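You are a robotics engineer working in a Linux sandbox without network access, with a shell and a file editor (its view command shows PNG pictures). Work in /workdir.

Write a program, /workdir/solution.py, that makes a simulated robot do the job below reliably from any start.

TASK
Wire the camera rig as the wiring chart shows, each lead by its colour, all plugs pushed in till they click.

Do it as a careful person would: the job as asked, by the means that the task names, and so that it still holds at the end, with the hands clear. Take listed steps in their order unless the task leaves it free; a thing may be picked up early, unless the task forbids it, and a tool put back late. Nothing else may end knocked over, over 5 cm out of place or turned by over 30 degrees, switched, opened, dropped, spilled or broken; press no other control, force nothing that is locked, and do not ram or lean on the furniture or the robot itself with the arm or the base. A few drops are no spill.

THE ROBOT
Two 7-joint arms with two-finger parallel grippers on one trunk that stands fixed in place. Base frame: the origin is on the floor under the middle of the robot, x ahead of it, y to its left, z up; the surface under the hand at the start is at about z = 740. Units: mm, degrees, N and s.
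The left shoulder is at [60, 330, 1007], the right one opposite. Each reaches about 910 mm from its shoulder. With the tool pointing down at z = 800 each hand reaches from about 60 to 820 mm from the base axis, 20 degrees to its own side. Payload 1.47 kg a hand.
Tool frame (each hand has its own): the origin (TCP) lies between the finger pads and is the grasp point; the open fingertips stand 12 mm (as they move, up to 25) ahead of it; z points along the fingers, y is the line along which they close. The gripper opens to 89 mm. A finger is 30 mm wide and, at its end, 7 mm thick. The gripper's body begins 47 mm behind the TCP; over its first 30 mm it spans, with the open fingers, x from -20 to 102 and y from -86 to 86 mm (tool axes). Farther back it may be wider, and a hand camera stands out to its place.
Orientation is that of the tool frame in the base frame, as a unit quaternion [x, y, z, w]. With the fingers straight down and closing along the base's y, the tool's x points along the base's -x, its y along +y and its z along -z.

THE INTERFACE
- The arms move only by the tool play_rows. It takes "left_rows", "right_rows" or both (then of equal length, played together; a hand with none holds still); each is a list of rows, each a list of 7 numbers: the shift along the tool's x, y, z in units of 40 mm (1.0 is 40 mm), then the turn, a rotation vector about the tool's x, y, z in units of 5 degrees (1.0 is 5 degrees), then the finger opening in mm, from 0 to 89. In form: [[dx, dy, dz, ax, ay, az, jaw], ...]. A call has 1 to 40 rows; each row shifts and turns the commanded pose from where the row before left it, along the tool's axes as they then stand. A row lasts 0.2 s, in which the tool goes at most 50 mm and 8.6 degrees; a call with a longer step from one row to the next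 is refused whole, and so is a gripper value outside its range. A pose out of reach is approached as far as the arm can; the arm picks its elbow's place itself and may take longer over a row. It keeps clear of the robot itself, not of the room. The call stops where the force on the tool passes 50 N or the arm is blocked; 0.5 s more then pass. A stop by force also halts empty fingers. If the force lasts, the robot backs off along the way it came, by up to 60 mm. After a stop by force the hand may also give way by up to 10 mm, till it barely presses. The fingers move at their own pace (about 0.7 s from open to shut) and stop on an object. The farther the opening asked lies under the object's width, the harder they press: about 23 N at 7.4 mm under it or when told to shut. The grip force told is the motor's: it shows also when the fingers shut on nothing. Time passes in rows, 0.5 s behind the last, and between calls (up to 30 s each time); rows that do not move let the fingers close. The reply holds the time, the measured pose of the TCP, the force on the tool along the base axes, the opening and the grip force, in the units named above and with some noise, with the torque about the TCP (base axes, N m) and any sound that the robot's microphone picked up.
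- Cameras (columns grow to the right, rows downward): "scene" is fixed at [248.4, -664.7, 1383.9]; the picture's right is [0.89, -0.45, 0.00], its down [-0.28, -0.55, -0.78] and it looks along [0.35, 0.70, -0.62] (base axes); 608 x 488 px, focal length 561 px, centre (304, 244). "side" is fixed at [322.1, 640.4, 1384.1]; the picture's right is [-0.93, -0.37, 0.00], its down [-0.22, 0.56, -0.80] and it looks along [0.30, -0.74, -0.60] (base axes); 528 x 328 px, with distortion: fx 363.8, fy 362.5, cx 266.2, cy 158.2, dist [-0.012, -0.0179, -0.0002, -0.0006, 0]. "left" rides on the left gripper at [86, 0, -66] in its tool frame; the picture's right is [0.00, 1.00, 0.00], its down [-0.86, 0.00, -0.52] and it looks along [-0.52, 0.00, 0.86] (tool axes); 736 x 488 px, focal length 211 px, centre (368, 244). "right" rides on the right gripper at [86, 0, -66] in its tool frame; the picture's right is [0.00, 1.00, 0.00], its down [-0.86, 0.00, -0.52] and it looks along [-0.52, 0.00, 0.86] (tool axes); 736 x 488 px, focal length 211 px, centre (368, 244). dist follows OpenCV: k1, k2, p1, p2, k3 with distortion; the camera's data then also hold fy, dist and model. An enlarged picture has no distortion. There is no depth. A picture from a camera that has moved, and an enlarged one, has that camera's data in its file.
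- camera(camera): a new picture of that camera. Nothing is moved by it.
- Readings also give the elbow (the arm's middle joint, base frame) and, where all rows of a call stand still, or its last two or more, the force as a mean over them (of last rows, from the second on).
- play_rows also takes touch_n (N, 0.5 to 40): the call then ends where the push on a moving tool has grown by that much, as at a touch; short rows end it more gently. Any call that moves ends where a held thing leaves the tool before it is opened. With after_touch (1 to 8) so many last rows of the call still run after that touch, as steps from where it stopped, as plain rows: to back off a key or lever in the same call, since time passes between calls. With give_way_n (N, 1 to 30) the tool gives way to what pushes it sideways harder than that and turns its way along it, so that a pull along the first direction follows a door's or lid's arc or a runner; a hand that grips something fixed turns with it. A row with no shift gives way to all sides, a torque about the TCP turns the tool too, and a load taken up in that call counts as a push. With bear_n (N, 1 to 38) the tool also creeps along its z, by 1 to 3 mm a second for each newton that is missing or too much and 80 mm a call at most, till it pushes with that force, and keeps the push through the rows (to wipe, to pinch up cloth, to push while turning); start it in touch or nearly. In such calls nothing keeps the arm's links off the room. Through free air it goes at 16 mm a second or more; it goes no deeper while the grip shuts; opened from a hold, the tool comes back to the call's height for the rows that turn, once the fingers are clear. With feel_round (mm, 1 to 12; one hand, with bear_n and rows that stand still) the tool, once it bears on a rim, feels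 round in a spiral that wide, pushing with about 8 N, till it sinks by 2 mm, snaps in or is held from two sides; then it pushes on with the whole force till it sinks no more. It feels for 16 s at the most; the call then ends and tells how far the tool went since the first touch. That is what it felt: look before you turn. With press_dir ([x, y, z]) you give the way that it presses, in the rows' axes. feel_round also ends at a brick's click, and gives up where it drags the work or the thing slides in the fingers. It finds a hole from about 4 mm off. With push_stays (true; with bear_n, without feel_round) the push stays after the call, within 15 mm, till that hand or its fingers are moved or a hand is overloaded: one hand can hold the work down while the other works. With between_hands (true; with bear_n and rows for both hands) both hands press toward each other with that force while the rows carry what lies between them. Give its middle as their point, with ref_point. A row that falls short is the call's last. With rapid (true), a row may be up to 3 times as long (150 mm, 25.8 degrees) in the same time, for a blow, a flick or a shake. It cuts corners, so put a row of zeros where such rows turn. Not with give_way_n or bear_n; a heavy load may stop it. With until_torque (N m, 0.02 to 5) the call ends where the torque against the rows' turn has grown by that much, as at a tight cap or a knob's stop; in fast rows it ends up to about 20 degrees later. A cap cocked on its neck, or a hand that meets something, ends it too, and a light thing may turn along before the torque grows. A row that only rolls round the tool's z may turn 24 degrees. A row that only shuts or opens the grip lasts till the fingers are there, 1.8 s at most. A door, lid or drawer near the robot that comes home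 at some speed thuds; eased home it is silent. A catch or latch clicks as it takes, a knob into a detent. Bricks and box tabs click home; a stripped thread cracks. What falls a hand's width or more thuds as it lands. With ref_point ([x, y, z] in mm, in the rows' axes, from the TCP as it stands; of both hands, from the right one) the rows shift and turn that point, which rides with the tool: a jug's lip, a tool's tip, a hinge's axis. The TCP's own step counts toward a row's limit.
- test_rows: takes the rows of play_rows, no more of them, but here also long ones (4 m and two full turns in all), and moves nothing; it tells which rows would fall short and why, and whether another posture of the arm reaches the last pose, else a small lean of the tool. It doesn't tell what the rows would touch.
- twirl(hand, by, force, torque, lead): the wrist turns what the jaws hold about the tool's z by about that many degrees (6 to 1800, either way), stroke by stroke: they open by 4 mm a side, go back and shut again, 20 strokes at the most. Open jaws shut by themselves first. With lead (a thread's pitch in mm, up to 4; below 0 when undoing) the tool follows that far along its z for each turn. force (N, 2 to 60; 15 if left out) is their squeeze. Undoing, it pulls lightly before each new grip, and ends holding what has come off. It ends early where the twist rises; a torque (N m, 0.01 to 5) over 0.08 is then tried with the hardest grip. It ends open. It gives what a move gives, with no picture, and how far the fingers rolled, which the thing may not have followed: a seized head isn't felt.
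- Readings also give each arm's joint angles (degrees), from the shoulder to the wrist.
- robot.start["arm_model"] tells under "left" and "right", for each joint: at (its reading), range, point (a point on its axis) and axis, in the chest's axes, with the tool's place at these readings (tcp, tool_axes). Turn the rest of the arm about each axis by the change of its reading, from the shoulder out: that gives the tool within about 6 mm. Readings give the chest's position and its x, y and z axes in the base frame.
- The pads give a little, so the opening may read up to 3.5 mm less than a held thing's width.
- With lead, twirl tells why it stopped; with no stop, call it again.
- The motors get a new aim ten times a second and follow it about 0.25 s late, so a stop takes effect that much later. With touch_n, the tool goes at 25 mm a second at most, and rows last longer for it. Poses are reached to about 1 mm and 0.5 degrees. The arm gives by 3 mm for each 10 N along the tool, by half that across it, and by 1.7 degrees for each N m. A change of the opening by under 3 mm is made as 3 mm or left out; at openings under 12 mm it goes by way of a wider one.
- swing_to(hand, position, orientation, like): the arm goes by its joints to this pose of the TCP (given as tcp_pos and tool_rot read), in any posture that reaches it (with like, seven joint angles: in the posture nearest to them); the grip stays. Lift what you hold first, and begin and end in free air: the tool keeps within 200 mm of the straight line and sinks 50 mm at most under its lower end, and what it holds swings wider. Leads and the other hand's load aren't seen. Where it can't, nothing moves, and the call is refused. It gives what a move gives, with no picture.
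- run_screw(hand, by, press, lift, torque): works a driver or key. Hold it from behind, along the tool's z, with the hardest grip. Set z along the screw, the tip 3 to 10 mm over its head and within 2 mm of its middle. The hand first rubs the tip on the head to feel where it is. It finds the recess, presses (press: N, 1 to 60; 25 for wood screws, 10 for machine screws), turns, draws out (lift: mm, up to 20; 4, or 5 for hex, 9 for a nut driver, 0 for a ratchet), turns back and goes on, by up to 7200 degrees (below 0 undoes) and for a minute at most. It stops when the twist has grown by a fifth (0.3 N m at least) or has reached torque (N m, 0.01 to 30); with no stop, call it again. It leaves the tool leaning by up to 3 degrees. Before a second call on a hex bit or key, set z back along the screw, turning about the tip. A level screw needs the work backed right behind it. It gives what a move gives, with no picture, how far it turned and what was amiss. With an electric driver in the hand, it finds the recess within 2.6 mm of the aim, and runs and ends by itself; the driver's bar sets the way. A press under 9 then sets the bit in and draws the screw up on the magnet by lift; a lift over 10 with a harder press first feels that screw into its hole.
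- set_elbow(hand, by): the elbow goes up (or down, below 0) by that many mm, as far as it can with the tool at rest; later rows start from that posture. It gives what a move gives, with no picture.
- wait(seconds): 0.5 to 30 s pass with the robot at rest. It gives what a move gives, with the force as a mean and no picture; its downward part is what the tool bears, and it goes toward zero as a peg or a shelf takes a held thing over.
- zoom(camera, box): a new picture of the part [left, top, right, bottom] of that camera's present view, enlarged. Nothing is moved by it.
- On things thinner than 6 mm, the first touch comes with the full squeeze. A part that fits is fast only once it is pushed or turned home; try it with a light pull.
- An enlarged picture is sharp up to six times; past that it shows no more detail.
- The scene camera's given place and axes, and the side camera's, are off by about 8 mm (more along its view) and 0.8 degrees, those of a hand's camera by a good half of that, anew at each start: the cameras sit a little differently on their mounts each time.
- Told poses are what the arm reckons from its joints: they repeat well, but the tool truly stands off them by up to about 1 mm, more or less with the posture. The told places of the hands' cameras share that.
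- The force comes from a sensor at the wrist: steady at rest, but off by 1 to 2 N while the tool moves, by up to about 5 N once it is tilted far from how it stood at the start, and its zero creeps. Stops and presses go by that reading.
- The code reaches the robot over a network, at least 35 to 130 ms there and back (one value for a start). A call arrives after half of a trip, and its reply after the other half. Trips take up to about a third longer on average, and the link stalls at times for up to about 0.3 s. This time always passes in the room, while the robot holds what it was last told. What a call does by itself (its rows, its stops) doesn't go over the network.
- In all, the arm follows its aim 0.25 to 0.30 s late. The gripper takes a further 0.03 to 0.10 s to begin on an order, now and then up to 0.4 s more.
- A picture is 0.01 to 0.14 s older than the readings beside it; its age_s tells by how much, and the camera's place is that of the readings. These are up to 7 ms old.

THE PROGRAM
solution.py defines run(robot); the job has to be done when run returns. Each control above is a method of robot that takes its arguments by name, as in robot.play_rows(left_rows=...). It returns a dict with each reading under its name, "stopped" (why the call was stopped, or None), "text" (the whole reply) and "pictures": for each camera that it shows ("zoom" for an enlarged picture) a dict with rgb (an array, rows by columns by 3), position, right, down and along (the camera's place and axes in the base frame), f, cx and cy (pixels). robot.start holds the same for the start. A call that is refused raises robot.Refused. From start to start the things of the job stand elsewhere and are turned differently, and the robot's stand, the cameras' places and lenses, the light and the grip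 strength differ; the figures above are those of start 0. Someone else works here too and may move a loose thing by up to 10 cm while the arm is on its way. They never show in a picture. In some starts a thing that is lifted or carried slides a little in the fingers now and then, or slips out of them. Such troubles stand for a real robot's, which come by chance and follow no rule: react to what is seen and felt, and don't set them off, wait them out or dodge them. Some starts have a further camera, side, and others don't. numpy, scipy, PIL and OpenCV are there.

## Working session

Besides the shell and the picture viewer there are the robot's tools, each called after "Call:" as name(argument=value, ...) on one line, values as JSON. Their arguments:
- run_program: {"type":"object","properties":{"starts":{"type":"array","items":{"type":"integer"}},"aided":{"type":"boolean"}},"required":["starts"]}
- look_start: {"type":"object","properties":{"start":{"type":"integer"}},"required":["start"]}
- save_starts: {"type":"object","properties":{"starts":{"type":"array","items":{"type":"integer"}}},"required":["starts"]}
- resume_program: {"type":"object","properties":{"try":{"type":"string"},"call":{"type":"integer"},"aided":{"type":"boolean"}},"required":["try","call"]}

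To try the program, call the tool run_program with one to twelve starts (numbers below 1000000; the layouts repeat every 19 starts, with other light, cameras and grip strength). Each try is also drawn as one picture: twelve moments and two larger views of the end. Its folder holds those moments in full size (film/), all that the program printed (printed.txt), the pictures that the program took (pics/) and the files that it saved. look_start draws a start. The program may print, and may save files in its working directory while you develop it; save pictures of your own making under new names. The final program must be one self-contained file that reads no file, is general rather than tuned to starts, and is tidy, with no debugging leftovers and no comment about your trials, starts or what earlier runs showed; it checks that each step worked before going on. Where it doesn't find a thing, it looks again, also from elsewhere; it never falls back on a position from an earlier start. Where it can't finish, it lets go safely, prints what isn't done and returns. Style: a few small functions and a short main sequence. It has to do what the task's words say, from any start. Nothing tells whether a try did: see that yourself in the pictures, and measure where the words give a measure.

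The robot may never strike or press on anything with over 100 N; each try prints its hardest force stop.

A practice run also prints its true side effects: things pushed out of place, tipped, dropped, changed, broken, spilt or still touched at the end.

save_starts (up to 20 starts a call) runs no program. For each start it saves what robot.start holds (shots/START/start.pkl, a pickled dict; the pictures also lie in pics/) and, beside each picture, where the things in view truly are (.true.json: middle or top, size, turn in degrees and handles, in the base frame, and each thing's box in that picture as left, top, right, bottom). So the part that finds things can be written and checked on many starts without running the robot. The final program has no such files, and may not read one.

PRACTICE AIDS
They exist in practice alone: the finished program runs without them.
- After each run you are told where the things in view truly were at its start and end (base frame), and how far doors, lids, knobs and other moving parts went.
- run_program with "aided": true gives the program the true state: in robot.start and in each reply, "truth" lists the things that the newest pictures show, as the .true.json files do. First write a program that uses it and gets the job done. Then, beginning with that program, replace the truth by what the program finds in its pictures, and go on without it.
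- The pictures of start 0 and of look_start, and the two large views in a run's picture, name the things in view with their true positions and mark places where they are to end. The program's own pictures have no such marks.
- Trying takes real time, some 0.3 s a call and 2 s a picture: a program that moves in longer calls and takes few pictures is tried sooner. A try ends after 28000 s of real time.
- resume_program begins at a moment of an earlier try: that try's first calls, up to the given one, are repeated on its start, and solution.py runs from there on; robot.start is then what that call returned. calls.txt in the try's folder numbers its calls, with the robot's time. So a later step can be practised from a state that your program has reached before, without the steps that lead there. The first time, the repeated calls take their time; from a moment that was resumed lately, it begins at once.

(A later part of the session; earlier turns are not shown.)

Call:
run_program(starts=[311,330,349,368,387,328,347,366,331,337,329,346], aided=true)

```text
start 311: the program ran to its end; ended at 962 s after 539 calls; force stops 0; side effects: none; picture: runs/032_start311/film.png
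truly, at the start (base frame, mm): yellow lead middle [580.0, 221.0, 743.0]; yellow plug middle [596.0, 59.0, 746.0], turned -166.0 degrees; yellow plug middle [639.0, 70.0, 746.0], turned -166.0 degrees; green lead middle [649.0, -318.0, 743.0]; green plug middle [626.0, -159.0, 746.0], turned 0.0 degrees; green plug middle [670.0, -158.0, 746.0], turned 1.0 degrees; orange lead middle [461.0, 174.0, 743.0]; orange plug middle [453.0, 12.0, 746.0], turned -175.0 degrees; orange plug middle [497.0, 16.0, 746.0], turned -175.0 degrees; blue lead middle [576.0, -226.0, 743.0]; blue plug middle [523.0, -85.0, 746.0], turned 31.0 degrees; blue plug middle [561.0, -62.0, 746.0], turned 31.0 degrees
truly, at the end (base frame, mm): yellow lead middle [536.0, 144.0, 760.0]; yellow plug middle [688.0, 40.0, 790.0], turned -90.0 degrees; yellow plug middle [688.0, 243.0, 790.0], turned -90.0 degrees; green lead middle [546.0, 58.0, 763.0]; green plug middle [687.0, 207.0, 790.0], turned -90.0 degrees; green plug middle [688.0, -88.0, 790.0], turned -90.0 degrees; orange lead middle [548.0, -155.0, 765.0]; orange plug middle [688.0, -317.0, 790.0], turned -90.0 degrees; orange plug middle [688.0, 0.0, 790.0], turned -90.0 degrees; blue lead middle [537.0, -242.0, 761.0]; blue plug middle [688.0, -164.0, 790.0], turned -90.0 degrees; blue plug middle [688.0, -353.0, 790.0], turned -90.0 degrees

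start 330: the program ran to its end; ended at 922 s after 545 calls; force stops 0; side effects: none; picture: runs/032_start330/film.png
truly, at the start (base frame, mm): yellow lead middle [580.0, 221.0, 743.0]; yellow plug middle [596.0, 59.0, 746.0], turned -166.0 degrees; yellow plug middle [639.0, 70.0, 746.0], turned -166.0 degrees; green lead middle [649.0, -318.0, 743.0]; green plug middle [626.0, -159.0, 746.0], turned 0.0 degrees; green plug middle [670.0, -158.0, 746.0], turned 1.0 degrees; orange lead middle [461.0, 174.0, 743.0]; orange plug middle [453.0, 12.0, 746.0], turned -175.0 degrees; orange plug middle [497.0, 16.0, 746.0], turned -175.0 degrees; blue lead middle [576.0, -226.0, 743.0]; blue plug middle [523.0, -85.0, 746.0], turned 31.0 degrees; blue plug middle [561.0, -62.0, 746.0], turned 31.0 degrees
truly, at the end (base frame, mm): yellow lead middle [536.0, 145.0, 760.0]; yellow plug middle [688.0, 40.0, 790.0], turned -90.0 degrees; yellow plug middle [688.0, 243.0, 790.0], turned -90.0 degrees; green lead middle [546.0, 58.0, 763.0]; green plug middle [687.0, 207.0, 790.0], turned -90.0 degrees; green plug middle [688.0, -87.0, 790.0], turned -90.0 degrees; orange lead middle [548.0, -156.0, 764.0]; orange plug middle [688.0, -317.0, 790.0], turned -90.0 degrees; orange plug middle [688.0, 0.0, 790.0], turned -90.0 degrees; blue lead middle [537.0, -242.0, 761.0]; blue plug middle [688.0, -164.0, 790.0], turned -90.0 degrees; blue plug middle [688.0, -353.0, 790.0], turned -90.0 degrees

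start 349: the program ran to its end; ended at 949 s after 551 calls; force stops 0; side effects: none; picture: runs/032_start349/film.png
truly, at the start (base frame, mm): yellow lead middle [580.0, 221.0, 743.0]; yellow plug middle [596.0, 59.0, 746.0], turned -166.0 degrees; yellow plug middle [639.0, 70.0, 746.0], turned -166.0 degrees; green lead middle [649.0, -318.0, 743.0]; green plug middle [626.0, -159.0, 746.0], turned 0.0 degrees; green plug middle [670.0, -158.0, 746.0], turned 1.0 degrees; orange lead middle [461.0, 174.0, 743.0]; orange plug middle [453.0, 12.0, 746.0], turned -175.0 degrees; orange plug middle [497.0, 16.0, 746.0], turned -175.0 degrees; blue lead middle [576.0, -226.0, 743.0]; blue plug middle [523.0, -85.0, 746.0], turned 31.0 degrees; blue plug middle [561.0, -62.0, 746.0], turned 31.0 degrees
truly, at the end (base frame, mm): yellow lead middle [536.0, 144.0, 760.0]; yellow plug middle [688.0, 40.0, 790.0], turned -90.0 degrees; yellow plug middle [688.0, 243.0, 790.0], turned -90.0 degrees; green lead middle [546.0, 58.0, 763.0]; green plug middle [687.0, 207.0, 790.0], turned -90.0 degrees; green plug middle [688.0, -87.0, 790.0], turned -90.0 degrees; orange lead middle [548.0, -156.0, 764.0]; orange plug middle [688.0, -317.0, 790.0], turned -90.0 degrees; orange plug middle [688.0, 0.0, 790.0], turned -90.0 degrees; blue lead middle [537.0, -242.0, 761.0]; blue plug middle [688.0, -164.0, 790.0], turned -90.0 degrees; blue plug middle [688.0, -353.0, 790.0], turned -90.0 degrees

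start 368: the program ran to its end; ended at 944 s after 548 calls; force stops 0; side effects: none; picture: runs/032_start368/film.png
truly, at the start (base frame, mm): yellow lead middle [580.0, 221.0, 743.0]; yellow plug middle [596.0, 59.0, 746.0], turned -166.0 degrees; yellow plug middle [639.0, 70.0, 746.0], turned -166.0 degrees; green lead middle [649.0, -318.0, 743.0]; green plug middle [626.0, -159.0, 746.0], turned 0.0 degrees; green plug middle [670.0, -158.0, 746.0], turned 1.0 degrees; orange lead middle [461.0, 174.0, 743.0]; orange plug middle [453.0, 12.0, 746.0], turned -175.0 degrees; orange plug middle [497.0, 16.0, 746.0], turned -175.0 degrees; blue lead middle [576.0, -226.0, 743.0]; blue plug middle [523.0, -85.0, 746.0], turned 31.0 degrees; blue plug middle [561.0, -62.0, 746.0], turned 31.0 degrees
truly, at the end (base frame, mm): yellow lead middle [536.0, 144.0, 760.0]; yellow plug middle [688.0, 40.0, 790.0], turned -90.0 degrees; yellow plug middle [688.0, 243.0, 790.0], turned -90.0 degrees; green lead middle [546.0, 58.0, 763.0]; green plug middle [687.0, 207.0, 790.0], turned -90.0 degrees; green plug middle [688.0, -88.0, 790.0], turned -90.0 degrees; orange lead middle [548.0, -156.0, 765.0]; orange plug middle [688.0, -317.0, 790.0], turned -90.0 degrees; orange plug middle [688.0, 0.0, 790.0], turned -90.0 degrees; blue lead middle [537.0, -242.0, 761.0]; blue plug middle [688.0, -164.0, 790.0], turned -90.0 degrees; blue plug middle [688.0, -353.0, 790.0], turned -90.0 degrees

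start 387: the program ran to its end; ended at 932 s after 553 calls; force stops 0; side effects: none; picture: runs/032_start387/film.png
truly, at the start (base frame, mm): yellow lead middle [580.0, 220.0, 743.0]; yellow plug middle [596.0, 59.0, 746.0], turned -166.0 degrees; yellow plug middle [639.0, 69.0, 746.0], turned -166.0 degrees; green lead middle [649.0, -319.0, 743.0]; green plug middle [626.0, -159.0, 746.0], turned 0.0 degrees; green plug middle [670.0, -158.0, 746.0], turned 0.0 degrees; orange lead middle [461.0, 174.0, 743.0]; orange plug middle [453.0, 12.0, 746.0], turned -175.0 degrees; orange plug middle [497.0, 16.0, 746.0], turned -175.0 degrees; blue lead middle [576.0, -226.0, 743.0]; blue plug middle [523.0, -85.0, 746.0], turned 31.0 degrees; blue plug middle [561.0, -63.0, 746.0], turned 31.0 degrees
truly, at the end (base frame, mm): yellow lead middle [536.0, 143.0, 760.0]; yellow plug middle [688.0, 40.0, 790.0], turned -90.0 degrees; yellow plug middle [688.0, 243.0, 790.0], turned -90.0 degrees; green lead middle [545.0, 58.0, 762.0]; green plug middle [688.0, 207.0, 790.0], turned -90.0 degrees; green plug middle [687.0, -88.0, 789.0], turned -90.0 degrees; orange lead middle [549.0, -156.0, 764.0]; orange plug middle [688.0, -317.0, 790.0], turned -90.0 degrees; orange plug middle [688.0, 0.0, 790.0], turned -90.0 degrees; blue lead middle [537.0, -242.0, 761.0]; blue plug middle [688.0, -164.0, 790.0], turned -90.0 degrees; blue plug middle [688.0, -353.0, 790.0], turned -90.0 degrees

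start 328: the program ran to its end; ended at 894 s after 519 calls; force stops 0; side effects: none; picture: runs/032_start328/film.png
truly, at the start (base frame, mm): yellow lead middle [591.0, 172.0, 743.0]; yellow plug middle [614.0, 13.0, 746.0], turned -162.0 degrees; yellow plug middle [650.0, 21.0, 746.0], turned -166.0 degrees; green lead middle [582.0, -377.0, 744.0]; green plug middle [583.0, -216.0, 747.0], turned -7.0 degrees; green plug middle [625.0, -221.0, 746.0], turned -8.0 degrees; orange lead middle [545.0, 43.0, 743.0]; orange plug middle [613.0, -104.0, 746.0], turned -147.0 degrees; orange plug middle [650.0, -80.0, 746.0], turned -146.0 degrees; blue lead middle [527.0, -258.0, 743.0]; blue plug middle [473.0, -106.0, 746.0], turned 12.0 degrees; blue plug middle [516.0, -97.0, 746.0], turned 12.0 degrees
truly, at the end (base frame, mm): yellow lead middle [536.0, 147.0, 760.0]; yellow plug middle [688.0, 40.0, 790.0], turned -90.0 degrees; yellow plug middle [688.0, 243.0, 790.0], turned -90.0 degrees; green lead middle [546.0, 56.0, 762.0]; green plug middle [687.0, 207.0, 790.0], turned -90.0 degrees; green plug middle [688.0, -87.0, 790.0], turned -90.0 degrees; orange lead middle [549.0, -156.0, 763.0]; orange plug middle [688.0, -317.0, 790.0], turned -90.0 degrees; orange plug middle [688.0, 0.0, 790.0], turned -90.0 degrees; blue lead middle [552.0, -263.0, 763.0]; blue plug middle [688.0, -353.0, 790.0], turned -90.0 degrees; blue plug middle [688.0, -164.0, 790.0], turned -90.0 degrees

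start 347: the program ran to its end; ended at 971 s after 572 calls; force stops 0; side effects: none; picture: runs/032_start347/film.png
truly, at the start (base frame, mm): yellow lead middle [591.0, 172.0, 743.0]; yellow plug middle [614.0, 13.0, 746.0], turned -162.0 degrees; yellow plug middle [650.0, 21.0, 746.0], turned -166.0 degrees; green lead middle [582.0, -377.0, 744.0]; green plug middle [583.0, -216.0, 747.0], turned -7.0 degrees; green plug middle [625.0, -221.0, 746.0], turned -8.0 degrees; orange lead middle [545.0, 43.0, 743.0]; orange plug middle [613.0, -104.0, 746.0], turned -147.0 degrees; orange plug middle [650.0, -80.0, 746.0], turned -146.0 degrees; blue lead middle [527.0, -258.0, 743.0]; blue plug middle [473.0, -106.0, 746.0], turned 12.0 degrees; blue plug middle [516.0, -97.0, 746.0], turned 12.0 degrees
truly, at the end (base frame, mm): yellow lead middle [536.0, 148.0, 760.0]; yellow plug middle [688.0, 40.0, 790.0], turned -90.0 degrees; yellow plug middle [688.0, 243.0, 790.0], turned -90.0 degrees; green lead middle [546.0, 56.0, 763.0]; green plug middle [687.0, 207.0, 790.0], turned -90.0 degrees; green plug middle [688.0, -87.0, 790.0], turned -90.0 degrees; orange lead middle [548.0, -156.0, 764.0]; orange plug middle [688.0, -317.0, 790.0], turned -90.0 degrees; orange plug middle [688.0, 0.0, 790.0], turned -90.0 degrees; blue lead middle [535.0, -262.0, 761.0]; blue plug middle [688.0, -164.0, 790.0], turned -90.0 degrees; blue plug middle [688.0, -353.0, 790.0], turned -90.0 degrees

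start 366: the program ran to its end; ended at 986 s after 553 calls; force stops 0; side effects: none; picture: runs/032_start366/film.png
truly, at the start (base frame, mm): yellow lead middle [591.0, 172.0, 743.0]; yellow plug middle [614.0, 13.0, 746.0], turned -162.0 degrees; yellow plug middle [650.0, 21.0, 746.0], turned -166.0 degrees; green lead middle [582.0, -377.0, 744.0]; green plug middle [583.0, -216.0, 747.0], turned -7.0 degrees; green plug middle [625.0, -221.0, 746.0], turned -8.0 degrees; orange lead middle [545.0, 43.0, 743.0]; orange plug middle [613.0, -104.0, 746.0], turned -147.0 degrees; orange plug middle [650.0, -81.0, 746.0], turned -146.0 degrees; blue lead middle [526.0, -258.0, 743.0]; blue plug middle [472.0, -106.0, 746.0], turned 12.0 degrees; blue plug middle [516.0, -97.0, 746.0], turned 12.0 degrees
truly, at the end (base frame, mm): yellow lead middle [536.0, 147.0, 760.0]; yellow plug middle [688.0, 40.0, 790.0], turned -90.0 degrees; yellow plug middle [688.0, 243.0, 790.0], turned -90.0 degrees; green lead middle [546.0, 56.0, 762.0]; green plug middle [688.0, 207.0, 790.0], turned -90.0 degrees; green plug middle [687.0, -88.0, 790.0], turned -90.0 degrees; orange lead middle [548.0, -157.0, 764.0]; orange plug middle [688.0, -317.0, 790.0], turned -90.0 degrees; orange plug middle [688.0, 0.0, 790.0], turned -90.0 degrees; blue lead middle [535.0, -262.0, 761.0]; blue plug middle [688.0, -164.0, 790.0], turned -90.0 degrees; blue plug middle [687.0, -353.0, 790.0], turned -90.0 degrees

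start 331: the program ran to its end; ended at 965 s after 543 calls; force stops 0; side effects: none; picture: runs/032_start331/film.png
truly, at the start (base frame, mm): yellow lead middle [635.0, 238.0, 743.0]; yellow plug middle [578.0, 86.0, 746.0], turned 167.0 degrees; yellow plug middle [621.0, 76.0, 746.0], turned 167.0 degrees; green lead middle [602.0, -250.0, 743.0]; green plug middle [626.0, -91.0, 746.0], turned -16.0 degrees; green plug middle [668.0, -103.0, 746.0], turned -16.0 degrees; orange lead middle [528.0, 260.0, 743.0]; orange plug middle [455.0, 115.0, 746.0], turned 161.0 degrees; orange plug middle [496.0, 101.0, 746.0], turned 161.0 degrees; blue lead middle [428.0, -217.0, 743.0]; blue plug middle [503.0, -74.0, 746.0], turned -36.0 degrees; blue plug middle [539.0, -99.0, 746.0], turned -36.0 degrees
truly, at the end (base frame, mm): yellow lead middle [536.0, 250.0, 760.0]; yellow plug middle [688.0, 140.0, 790.0], turned -90.0 degrees; yellow plug middle [688.0, 343.0, 790.0], turned -90.0 degrees; green lead middle [545.0, 158.0, 762.0]; green plug middle [687.0, 307.0, 790.0], turned -90.0 degrees; green plug middle [687.0, 12.0, 790.0], turned -90.0 degrees; orange lead middle [549.0, -57.0, 764.0]; orange plug middle [688.0, -217.0, 790.0], turned -90.0 degrees; orange plug middle [688.0, 100.0, 790.0], turned -90.0 degrees; blue lead middle [535.0, -162.0, 761.0]; blue plug middle [688.0, -64.0, 790.0], turned -90.0 degrees; blue plug middle [688.0, -253.0, 790.0], turned -90.0 degrees

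start 337: the program ran to its end; ended at 955 s after 540 calls; force stops 0; side effects: none; picture: runs/032_start337/film.png
truly, at the start (base frame, mm): yellow lead middle [629.0, 289.0, 743.0]; yellow plug middle [621.0, 133.0, 746.0], turned 173.0 degrees; yellow plug middle [665.0, 128.0, 746.0], turned 173.0 degrees; green lead middle [640.0, -167.0, 743.0]; green plug middle [580.0, -17.0, 746.0], turned 14.0 degrees; green plug middle [623.0, -6.0, 746.0], turned 14.0 degrees; orange lead middle [490.0, 323.0, 743.0]; orange plug middle [494.0, 161.0, 746.0], turned -171.0 degrees; orange plug middle [537.0, 168.0, 746.0], turned -171.0 degrees; blue lead middle [430.0, -196.0, 743.0]; blue plug middle [488.0, -46.0, 746.0], turned -29.0 degrees; blue plug middle [526.0, -67.0, 746.0], turned -29.0 degrees
truly, at the end (base frame, mm): yellow lead middle [536.0, 232.0, 761.0]; yellow plug middle [688.0, 140.0, 790.0], turned -90.0 degrees; yellow plug middle [688.0, 343.0, 790.0], turned -90.0 degrees; green lead middle [546.0, 158.0, 763.0]; green plug middle [687.0, 307.0, 790.0], turned -90.0 degrees; green plug middle [687.0, 12.0, 790.0], turned -90.0 degrees; orange lead middle [548.0, -56.0, 764.0]; orange plug middle [688.0, -217.0, 790.0], turned -90.0 degrees; orange plug middle [688.0, 100.0, 790.0], turned -90.0 degrees; blue lead middle [535.0, -162.0, 761.0]; blue plug middle [688.0, -64.0, 790.0], turned -90.0 degrees; blue plug middle [688.0, -253.0, 790.0], turned -90.0 degrees

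start 329: the program ran to its end; ended at 1028 s after 586 calls; force stops 0; side effects: none; picture: runs/032_start329/film.png
truly, at the start (base frame, mm): yellow lead middle [642.0, 134.0, 743.0]; yellow plug middle [582.0, -14.0, 746.0], turned 163.0 degrees; yellow plug middle [624.0, -27.0, 746.0], turned 163.0 degrees; green lead middle [564.0, -317.0, 743.0]; green plug middle [588.0, -163.0, 746.0], turned -14.0 degrees; green plug middle [628.0, -165.0, 746.0], turned -19.0 degrees; orange lead middle [536.0, 259.0, 743.0]; orange plug middle [491.0, 103.0, 746.0], turned 172.0 degrees; orange plug middle [535.0, 97.0, 746.0], turned 172.0 degrees; blue lead middle [462.0, -212.0, 743.0]; blue plug middle [515.0, -53.0, 746.0], turned -26.0 degrees; blue plug middle [548.0, -86.0, 746.0], turned -15.0 degrees
truly, at the end (base frame, mm): yellow lead middle [536.0, 195.0, 760.0]; yellow plug middle [688.0, 90.0, 790.0], turned -90.0 degrees; yellow plug middle [688.0, 293.0, 790.0], turned -90.0 degrees; green lead middle [545.0, 108.0, 763.0]; green plug middle [687.0, 257.0, 790.0], turned -90.0 degrees; green plug middle [687.0, -38.0, 790.0], turned -90.0 degrees; orange lead middle [548.0, -106.0, 764.0]; orange plug middle [688.0, -267.0, 790.0], turned -90.0 degrees; orange plug middle [688.0, 50.0, 790.0], turned -90.0 degrees; blue lead middle [535.0, -212.0, 761.0]; blue plug middle [687.0, -113.0, 790.0], turned -90.0 degrees; blue plug middle [688.0, -303.0, 790.0], turned -90.0 degrees

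start 346: the program ran to its end; ended at 961 s after 576 calls; force stops 0; side effects: none; picture: runs/032_start346/film.png
truly, at the start (base frame, mm): yellow lead middle [548.0, 317.0, 743.0]; yellow plug middle [584.0, 160.0, 746.0], turned -159.0 degrees; yellow plug middle [625.0, 175.0, 746.0], turned -159.0 degrees; green lead middle [618.0, -157.0, 743.0]; green plug middle [616.0, 5.0, 746.0], turned -3.0 degrees; green plug middle [659.0, 0.0, 746.0], turned -7.0 degrees; orange lead middle [622.0, 226.0, 746.0]; orange plug middle [524.0, 100.0, 746.0], turned 153.0 degrees; orange plug middle [563.0, 81.0, 746.0], turned 153.0 degrees; blue lead middle [580.0, -257.0, 744.0]; blue plug middle [503.0, -108.0, 746.0], turned 21.0 degrees; blue plug middle [538.0, -111.0, 747.0], turned 25.0 degrees
truly, at the end (base frame, mm): yellow lead middle [574.0, 172.0, 767.0]; yellow plug middle [688.0, 140.0, 790.0], turned -90.0 degrees; yellow plug middle [688.0, 343.0, 790.0], turned -88.0 degrees; green lead middle [563.0, 128.0, 766.0]; green plug middle [687.0, 307.0, 790.0], turned -90.0 degrees; green plug middle [687.0, 12.0, 790.0], turned -90.0 degrees; orange lead middle [598.0, 11.0, 777.0]; orange plug middle [688.0, -216.0, 790.0], turned -91.0 degrees; orange plug middle [688.0, 100.0, 790.0], turned -90.0 degrees; blue lead middle [535.0, -162.0, 761.0]; blue plug middle [688.0, -64.0, 790.0], turned -90.0 degrees; blue plug middle [688.0, -253.0, 790.0], turned -90.0 degrees
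```

```bash
cd /workdir; python dev/brief.py 'runs/032_*' | sed -E 's/SHORT[0-9]+/S/g; s/(S )+/S+ /g; s/(\|[A-Z])[0-9]+ pull /\1/g' | cut -c1-500; for d in runs/032_*; do echo -n "${d#*start} "; grep -E '== (orange \(TRIGGER|green \(SWITCH)' $d/log.txt | awk '{printf "%s:%s ", $3, $NF}'; echo; done
```

```text
start311 |O|O|B|B|G|G|y216 OK |y251 OK |g286 OK |g326 OK |b366 OK |b401 OK |o439 OK |o477 OK
start328 |O|O|B|G|G|y198 OK |y234 OK |g268 OK |g308 OK |b345 OK |b381 OK |o418 OK |o458 OK
start329 |O|O|B|B|G|G|y219 OK |y256 OK |g290 OK |g330 pull |g353 OK |b391 OK |b425 OK |o464 OK |o502 SWING |o525 OK
start330 |O|O|B|B|G|G|y224 OK |y260 OK |g294 OK |g334 OK |b375 OK |b410 OK |o447 OK |o484 OK
start331 S+ |O|O|B|B|G|G|y227 OK |y262 OK |g296 OK |g331 OK |b368 OK |b405 OK |o442 OK |o481 OK
start337 S+ |O|O|B|B|G|G|y227 OK |y262 OK |g298 OK |g333 OK |b370 OK |b404 OK |o441 OK |o478 OK
start346 S+ |O|O|B|B|G|G|y221 OK |y260 OK |g295 OK |g332 OK |b369 OK |b403 OK |o443 OK |o485 SWING |o508 ? OK
start347 |O|O|B|G|G|y201 OK |y236 OK |g270 OK |g311 OK |b348 |b372 pull |b395 OK |b431 OK |o468 OK |o507 OK
start349 |O|O|B|B|G|G|y223 OK |y261 OK |g297 OK |g337 OK |b376 OK |b410 OK |o449 OK |o486 OK
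start366 |O|O|B|G|G|y197 OK |y231 OK |g265 OK |g305 ? ? ? OK |b352 pull |b375 OK |b410 OK |o451 OK |o491 OK
start368 |O|O|B|B|G|G|y218 OK |y256 OK |g291 OK |g332 OK |b373 OK |b409 OK |o447 OK |o487 OK
start387 S+ |O|O|B|B|G|G|y231 OK |y268 OK |g302 p OK |g345 OK |b383 OK |b419 OK |o453 OK |o492 OK
311 green:right orange:left 
328 green:right orange:left 
329 green:right orange:left 
330 green:right orange:left 
331 green:left orange:left 
337 green:left orange:left 
346 green:left orange:left 
347 green:right orange:left 
349 green:right orange:left 
366 green:right orange:left 
368 green:right orange:left 
387 green:right orange:right 
```

```bash
cd /workdir && cat final.sh build.sh; ls -la src; sed -n 105,125p src/d_handle.py; awk 'length>120{print FILENAME": "FNR": "length}' src/*.py
```

```text
#!/bin/sh
cd /workdir
cat src/*.py | grep -vE '^\s*note\(' > solution.py
python -m pyflakes solution.py 2>/dev/null; python -c "import solution"; wc -l solution.py
#!/bin/sh
cd /workdir; cat src/*.py "$@" dev/hooks.py > solution.py; python -m pyflakes solution.py 2>/dev/null; python -c "import solution"
total 64
drwxr-xr-x  2 agent agent  4096 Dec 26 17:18 .
drwxr-xr-x 20 agent agent  4096 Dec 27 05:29 ..
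-rw-r--r--  1 agent agent 10599 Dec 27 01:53 a_base.py
-rw-r--r--  1 agent agent  5338 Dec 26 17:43 b_rig.py
-rw-r--r--  1 agent agent 10047 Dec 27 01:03 c_plugs.py
-rw-r--r--  1 agent agent  7538 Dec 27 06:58 d_handle.py
-rw-r--r--  1 agent agent 15882 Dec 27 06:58 e_job.py
def lay_down(hand):
    """Lower what the hand holds till it touches the table, and let go."""
    if hand.jaw == 0 and hand.width > 2:
        hand.move(hand.pose - [0, 0, over_table(hand.pose) - 1.5, 0, 0, 0], step=3, touch_n=5)
    let_go(hand)


def check_held(hand, colour, held):
    """The plug's pose in the hand as the camera shows it; None if it isn't seen there."""
    view = hand.look(to_base(hand.pose, held[:3]), zoom=4)
    fingers = [to_base(hand.pose, block([-15, 15], [side * (hand.width / 2 - 1.2), side * 15], [-25, 10])) for side in (-1, 1)]
    plug = chain(hand.pose, held)
    for _ in range(3):
        share, plug = fit_plug([view], colour, plug, [15, 10, 15, 15, 30], fingers)
        if share > 0.9:
            break
    seen = chain(inverse(hand.pose), plug) * [1, 0, 1, 0, 1, colour in SQUARE] - [0, 0, 0, 0, 0.4, 0]
    note('in hand', seen, share)
    if share < 0.78 or colour in SQUARE and not shows_latch(view, colour, plug):
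        return None
    if np.all(np.abs(seen - held)[[0, 2, 4]] < [2.5, 2.5, 3]):
src/b_rig.py: 64: 121
src/c_plugs.py: 34: 124
src/c_plugs.py: 94: 125
src/c_plugs.py: 164: 121
src/d_handle.py: 115: 127
src/e_job.py: 103: 121
src/e_job.py: 263: 121
```

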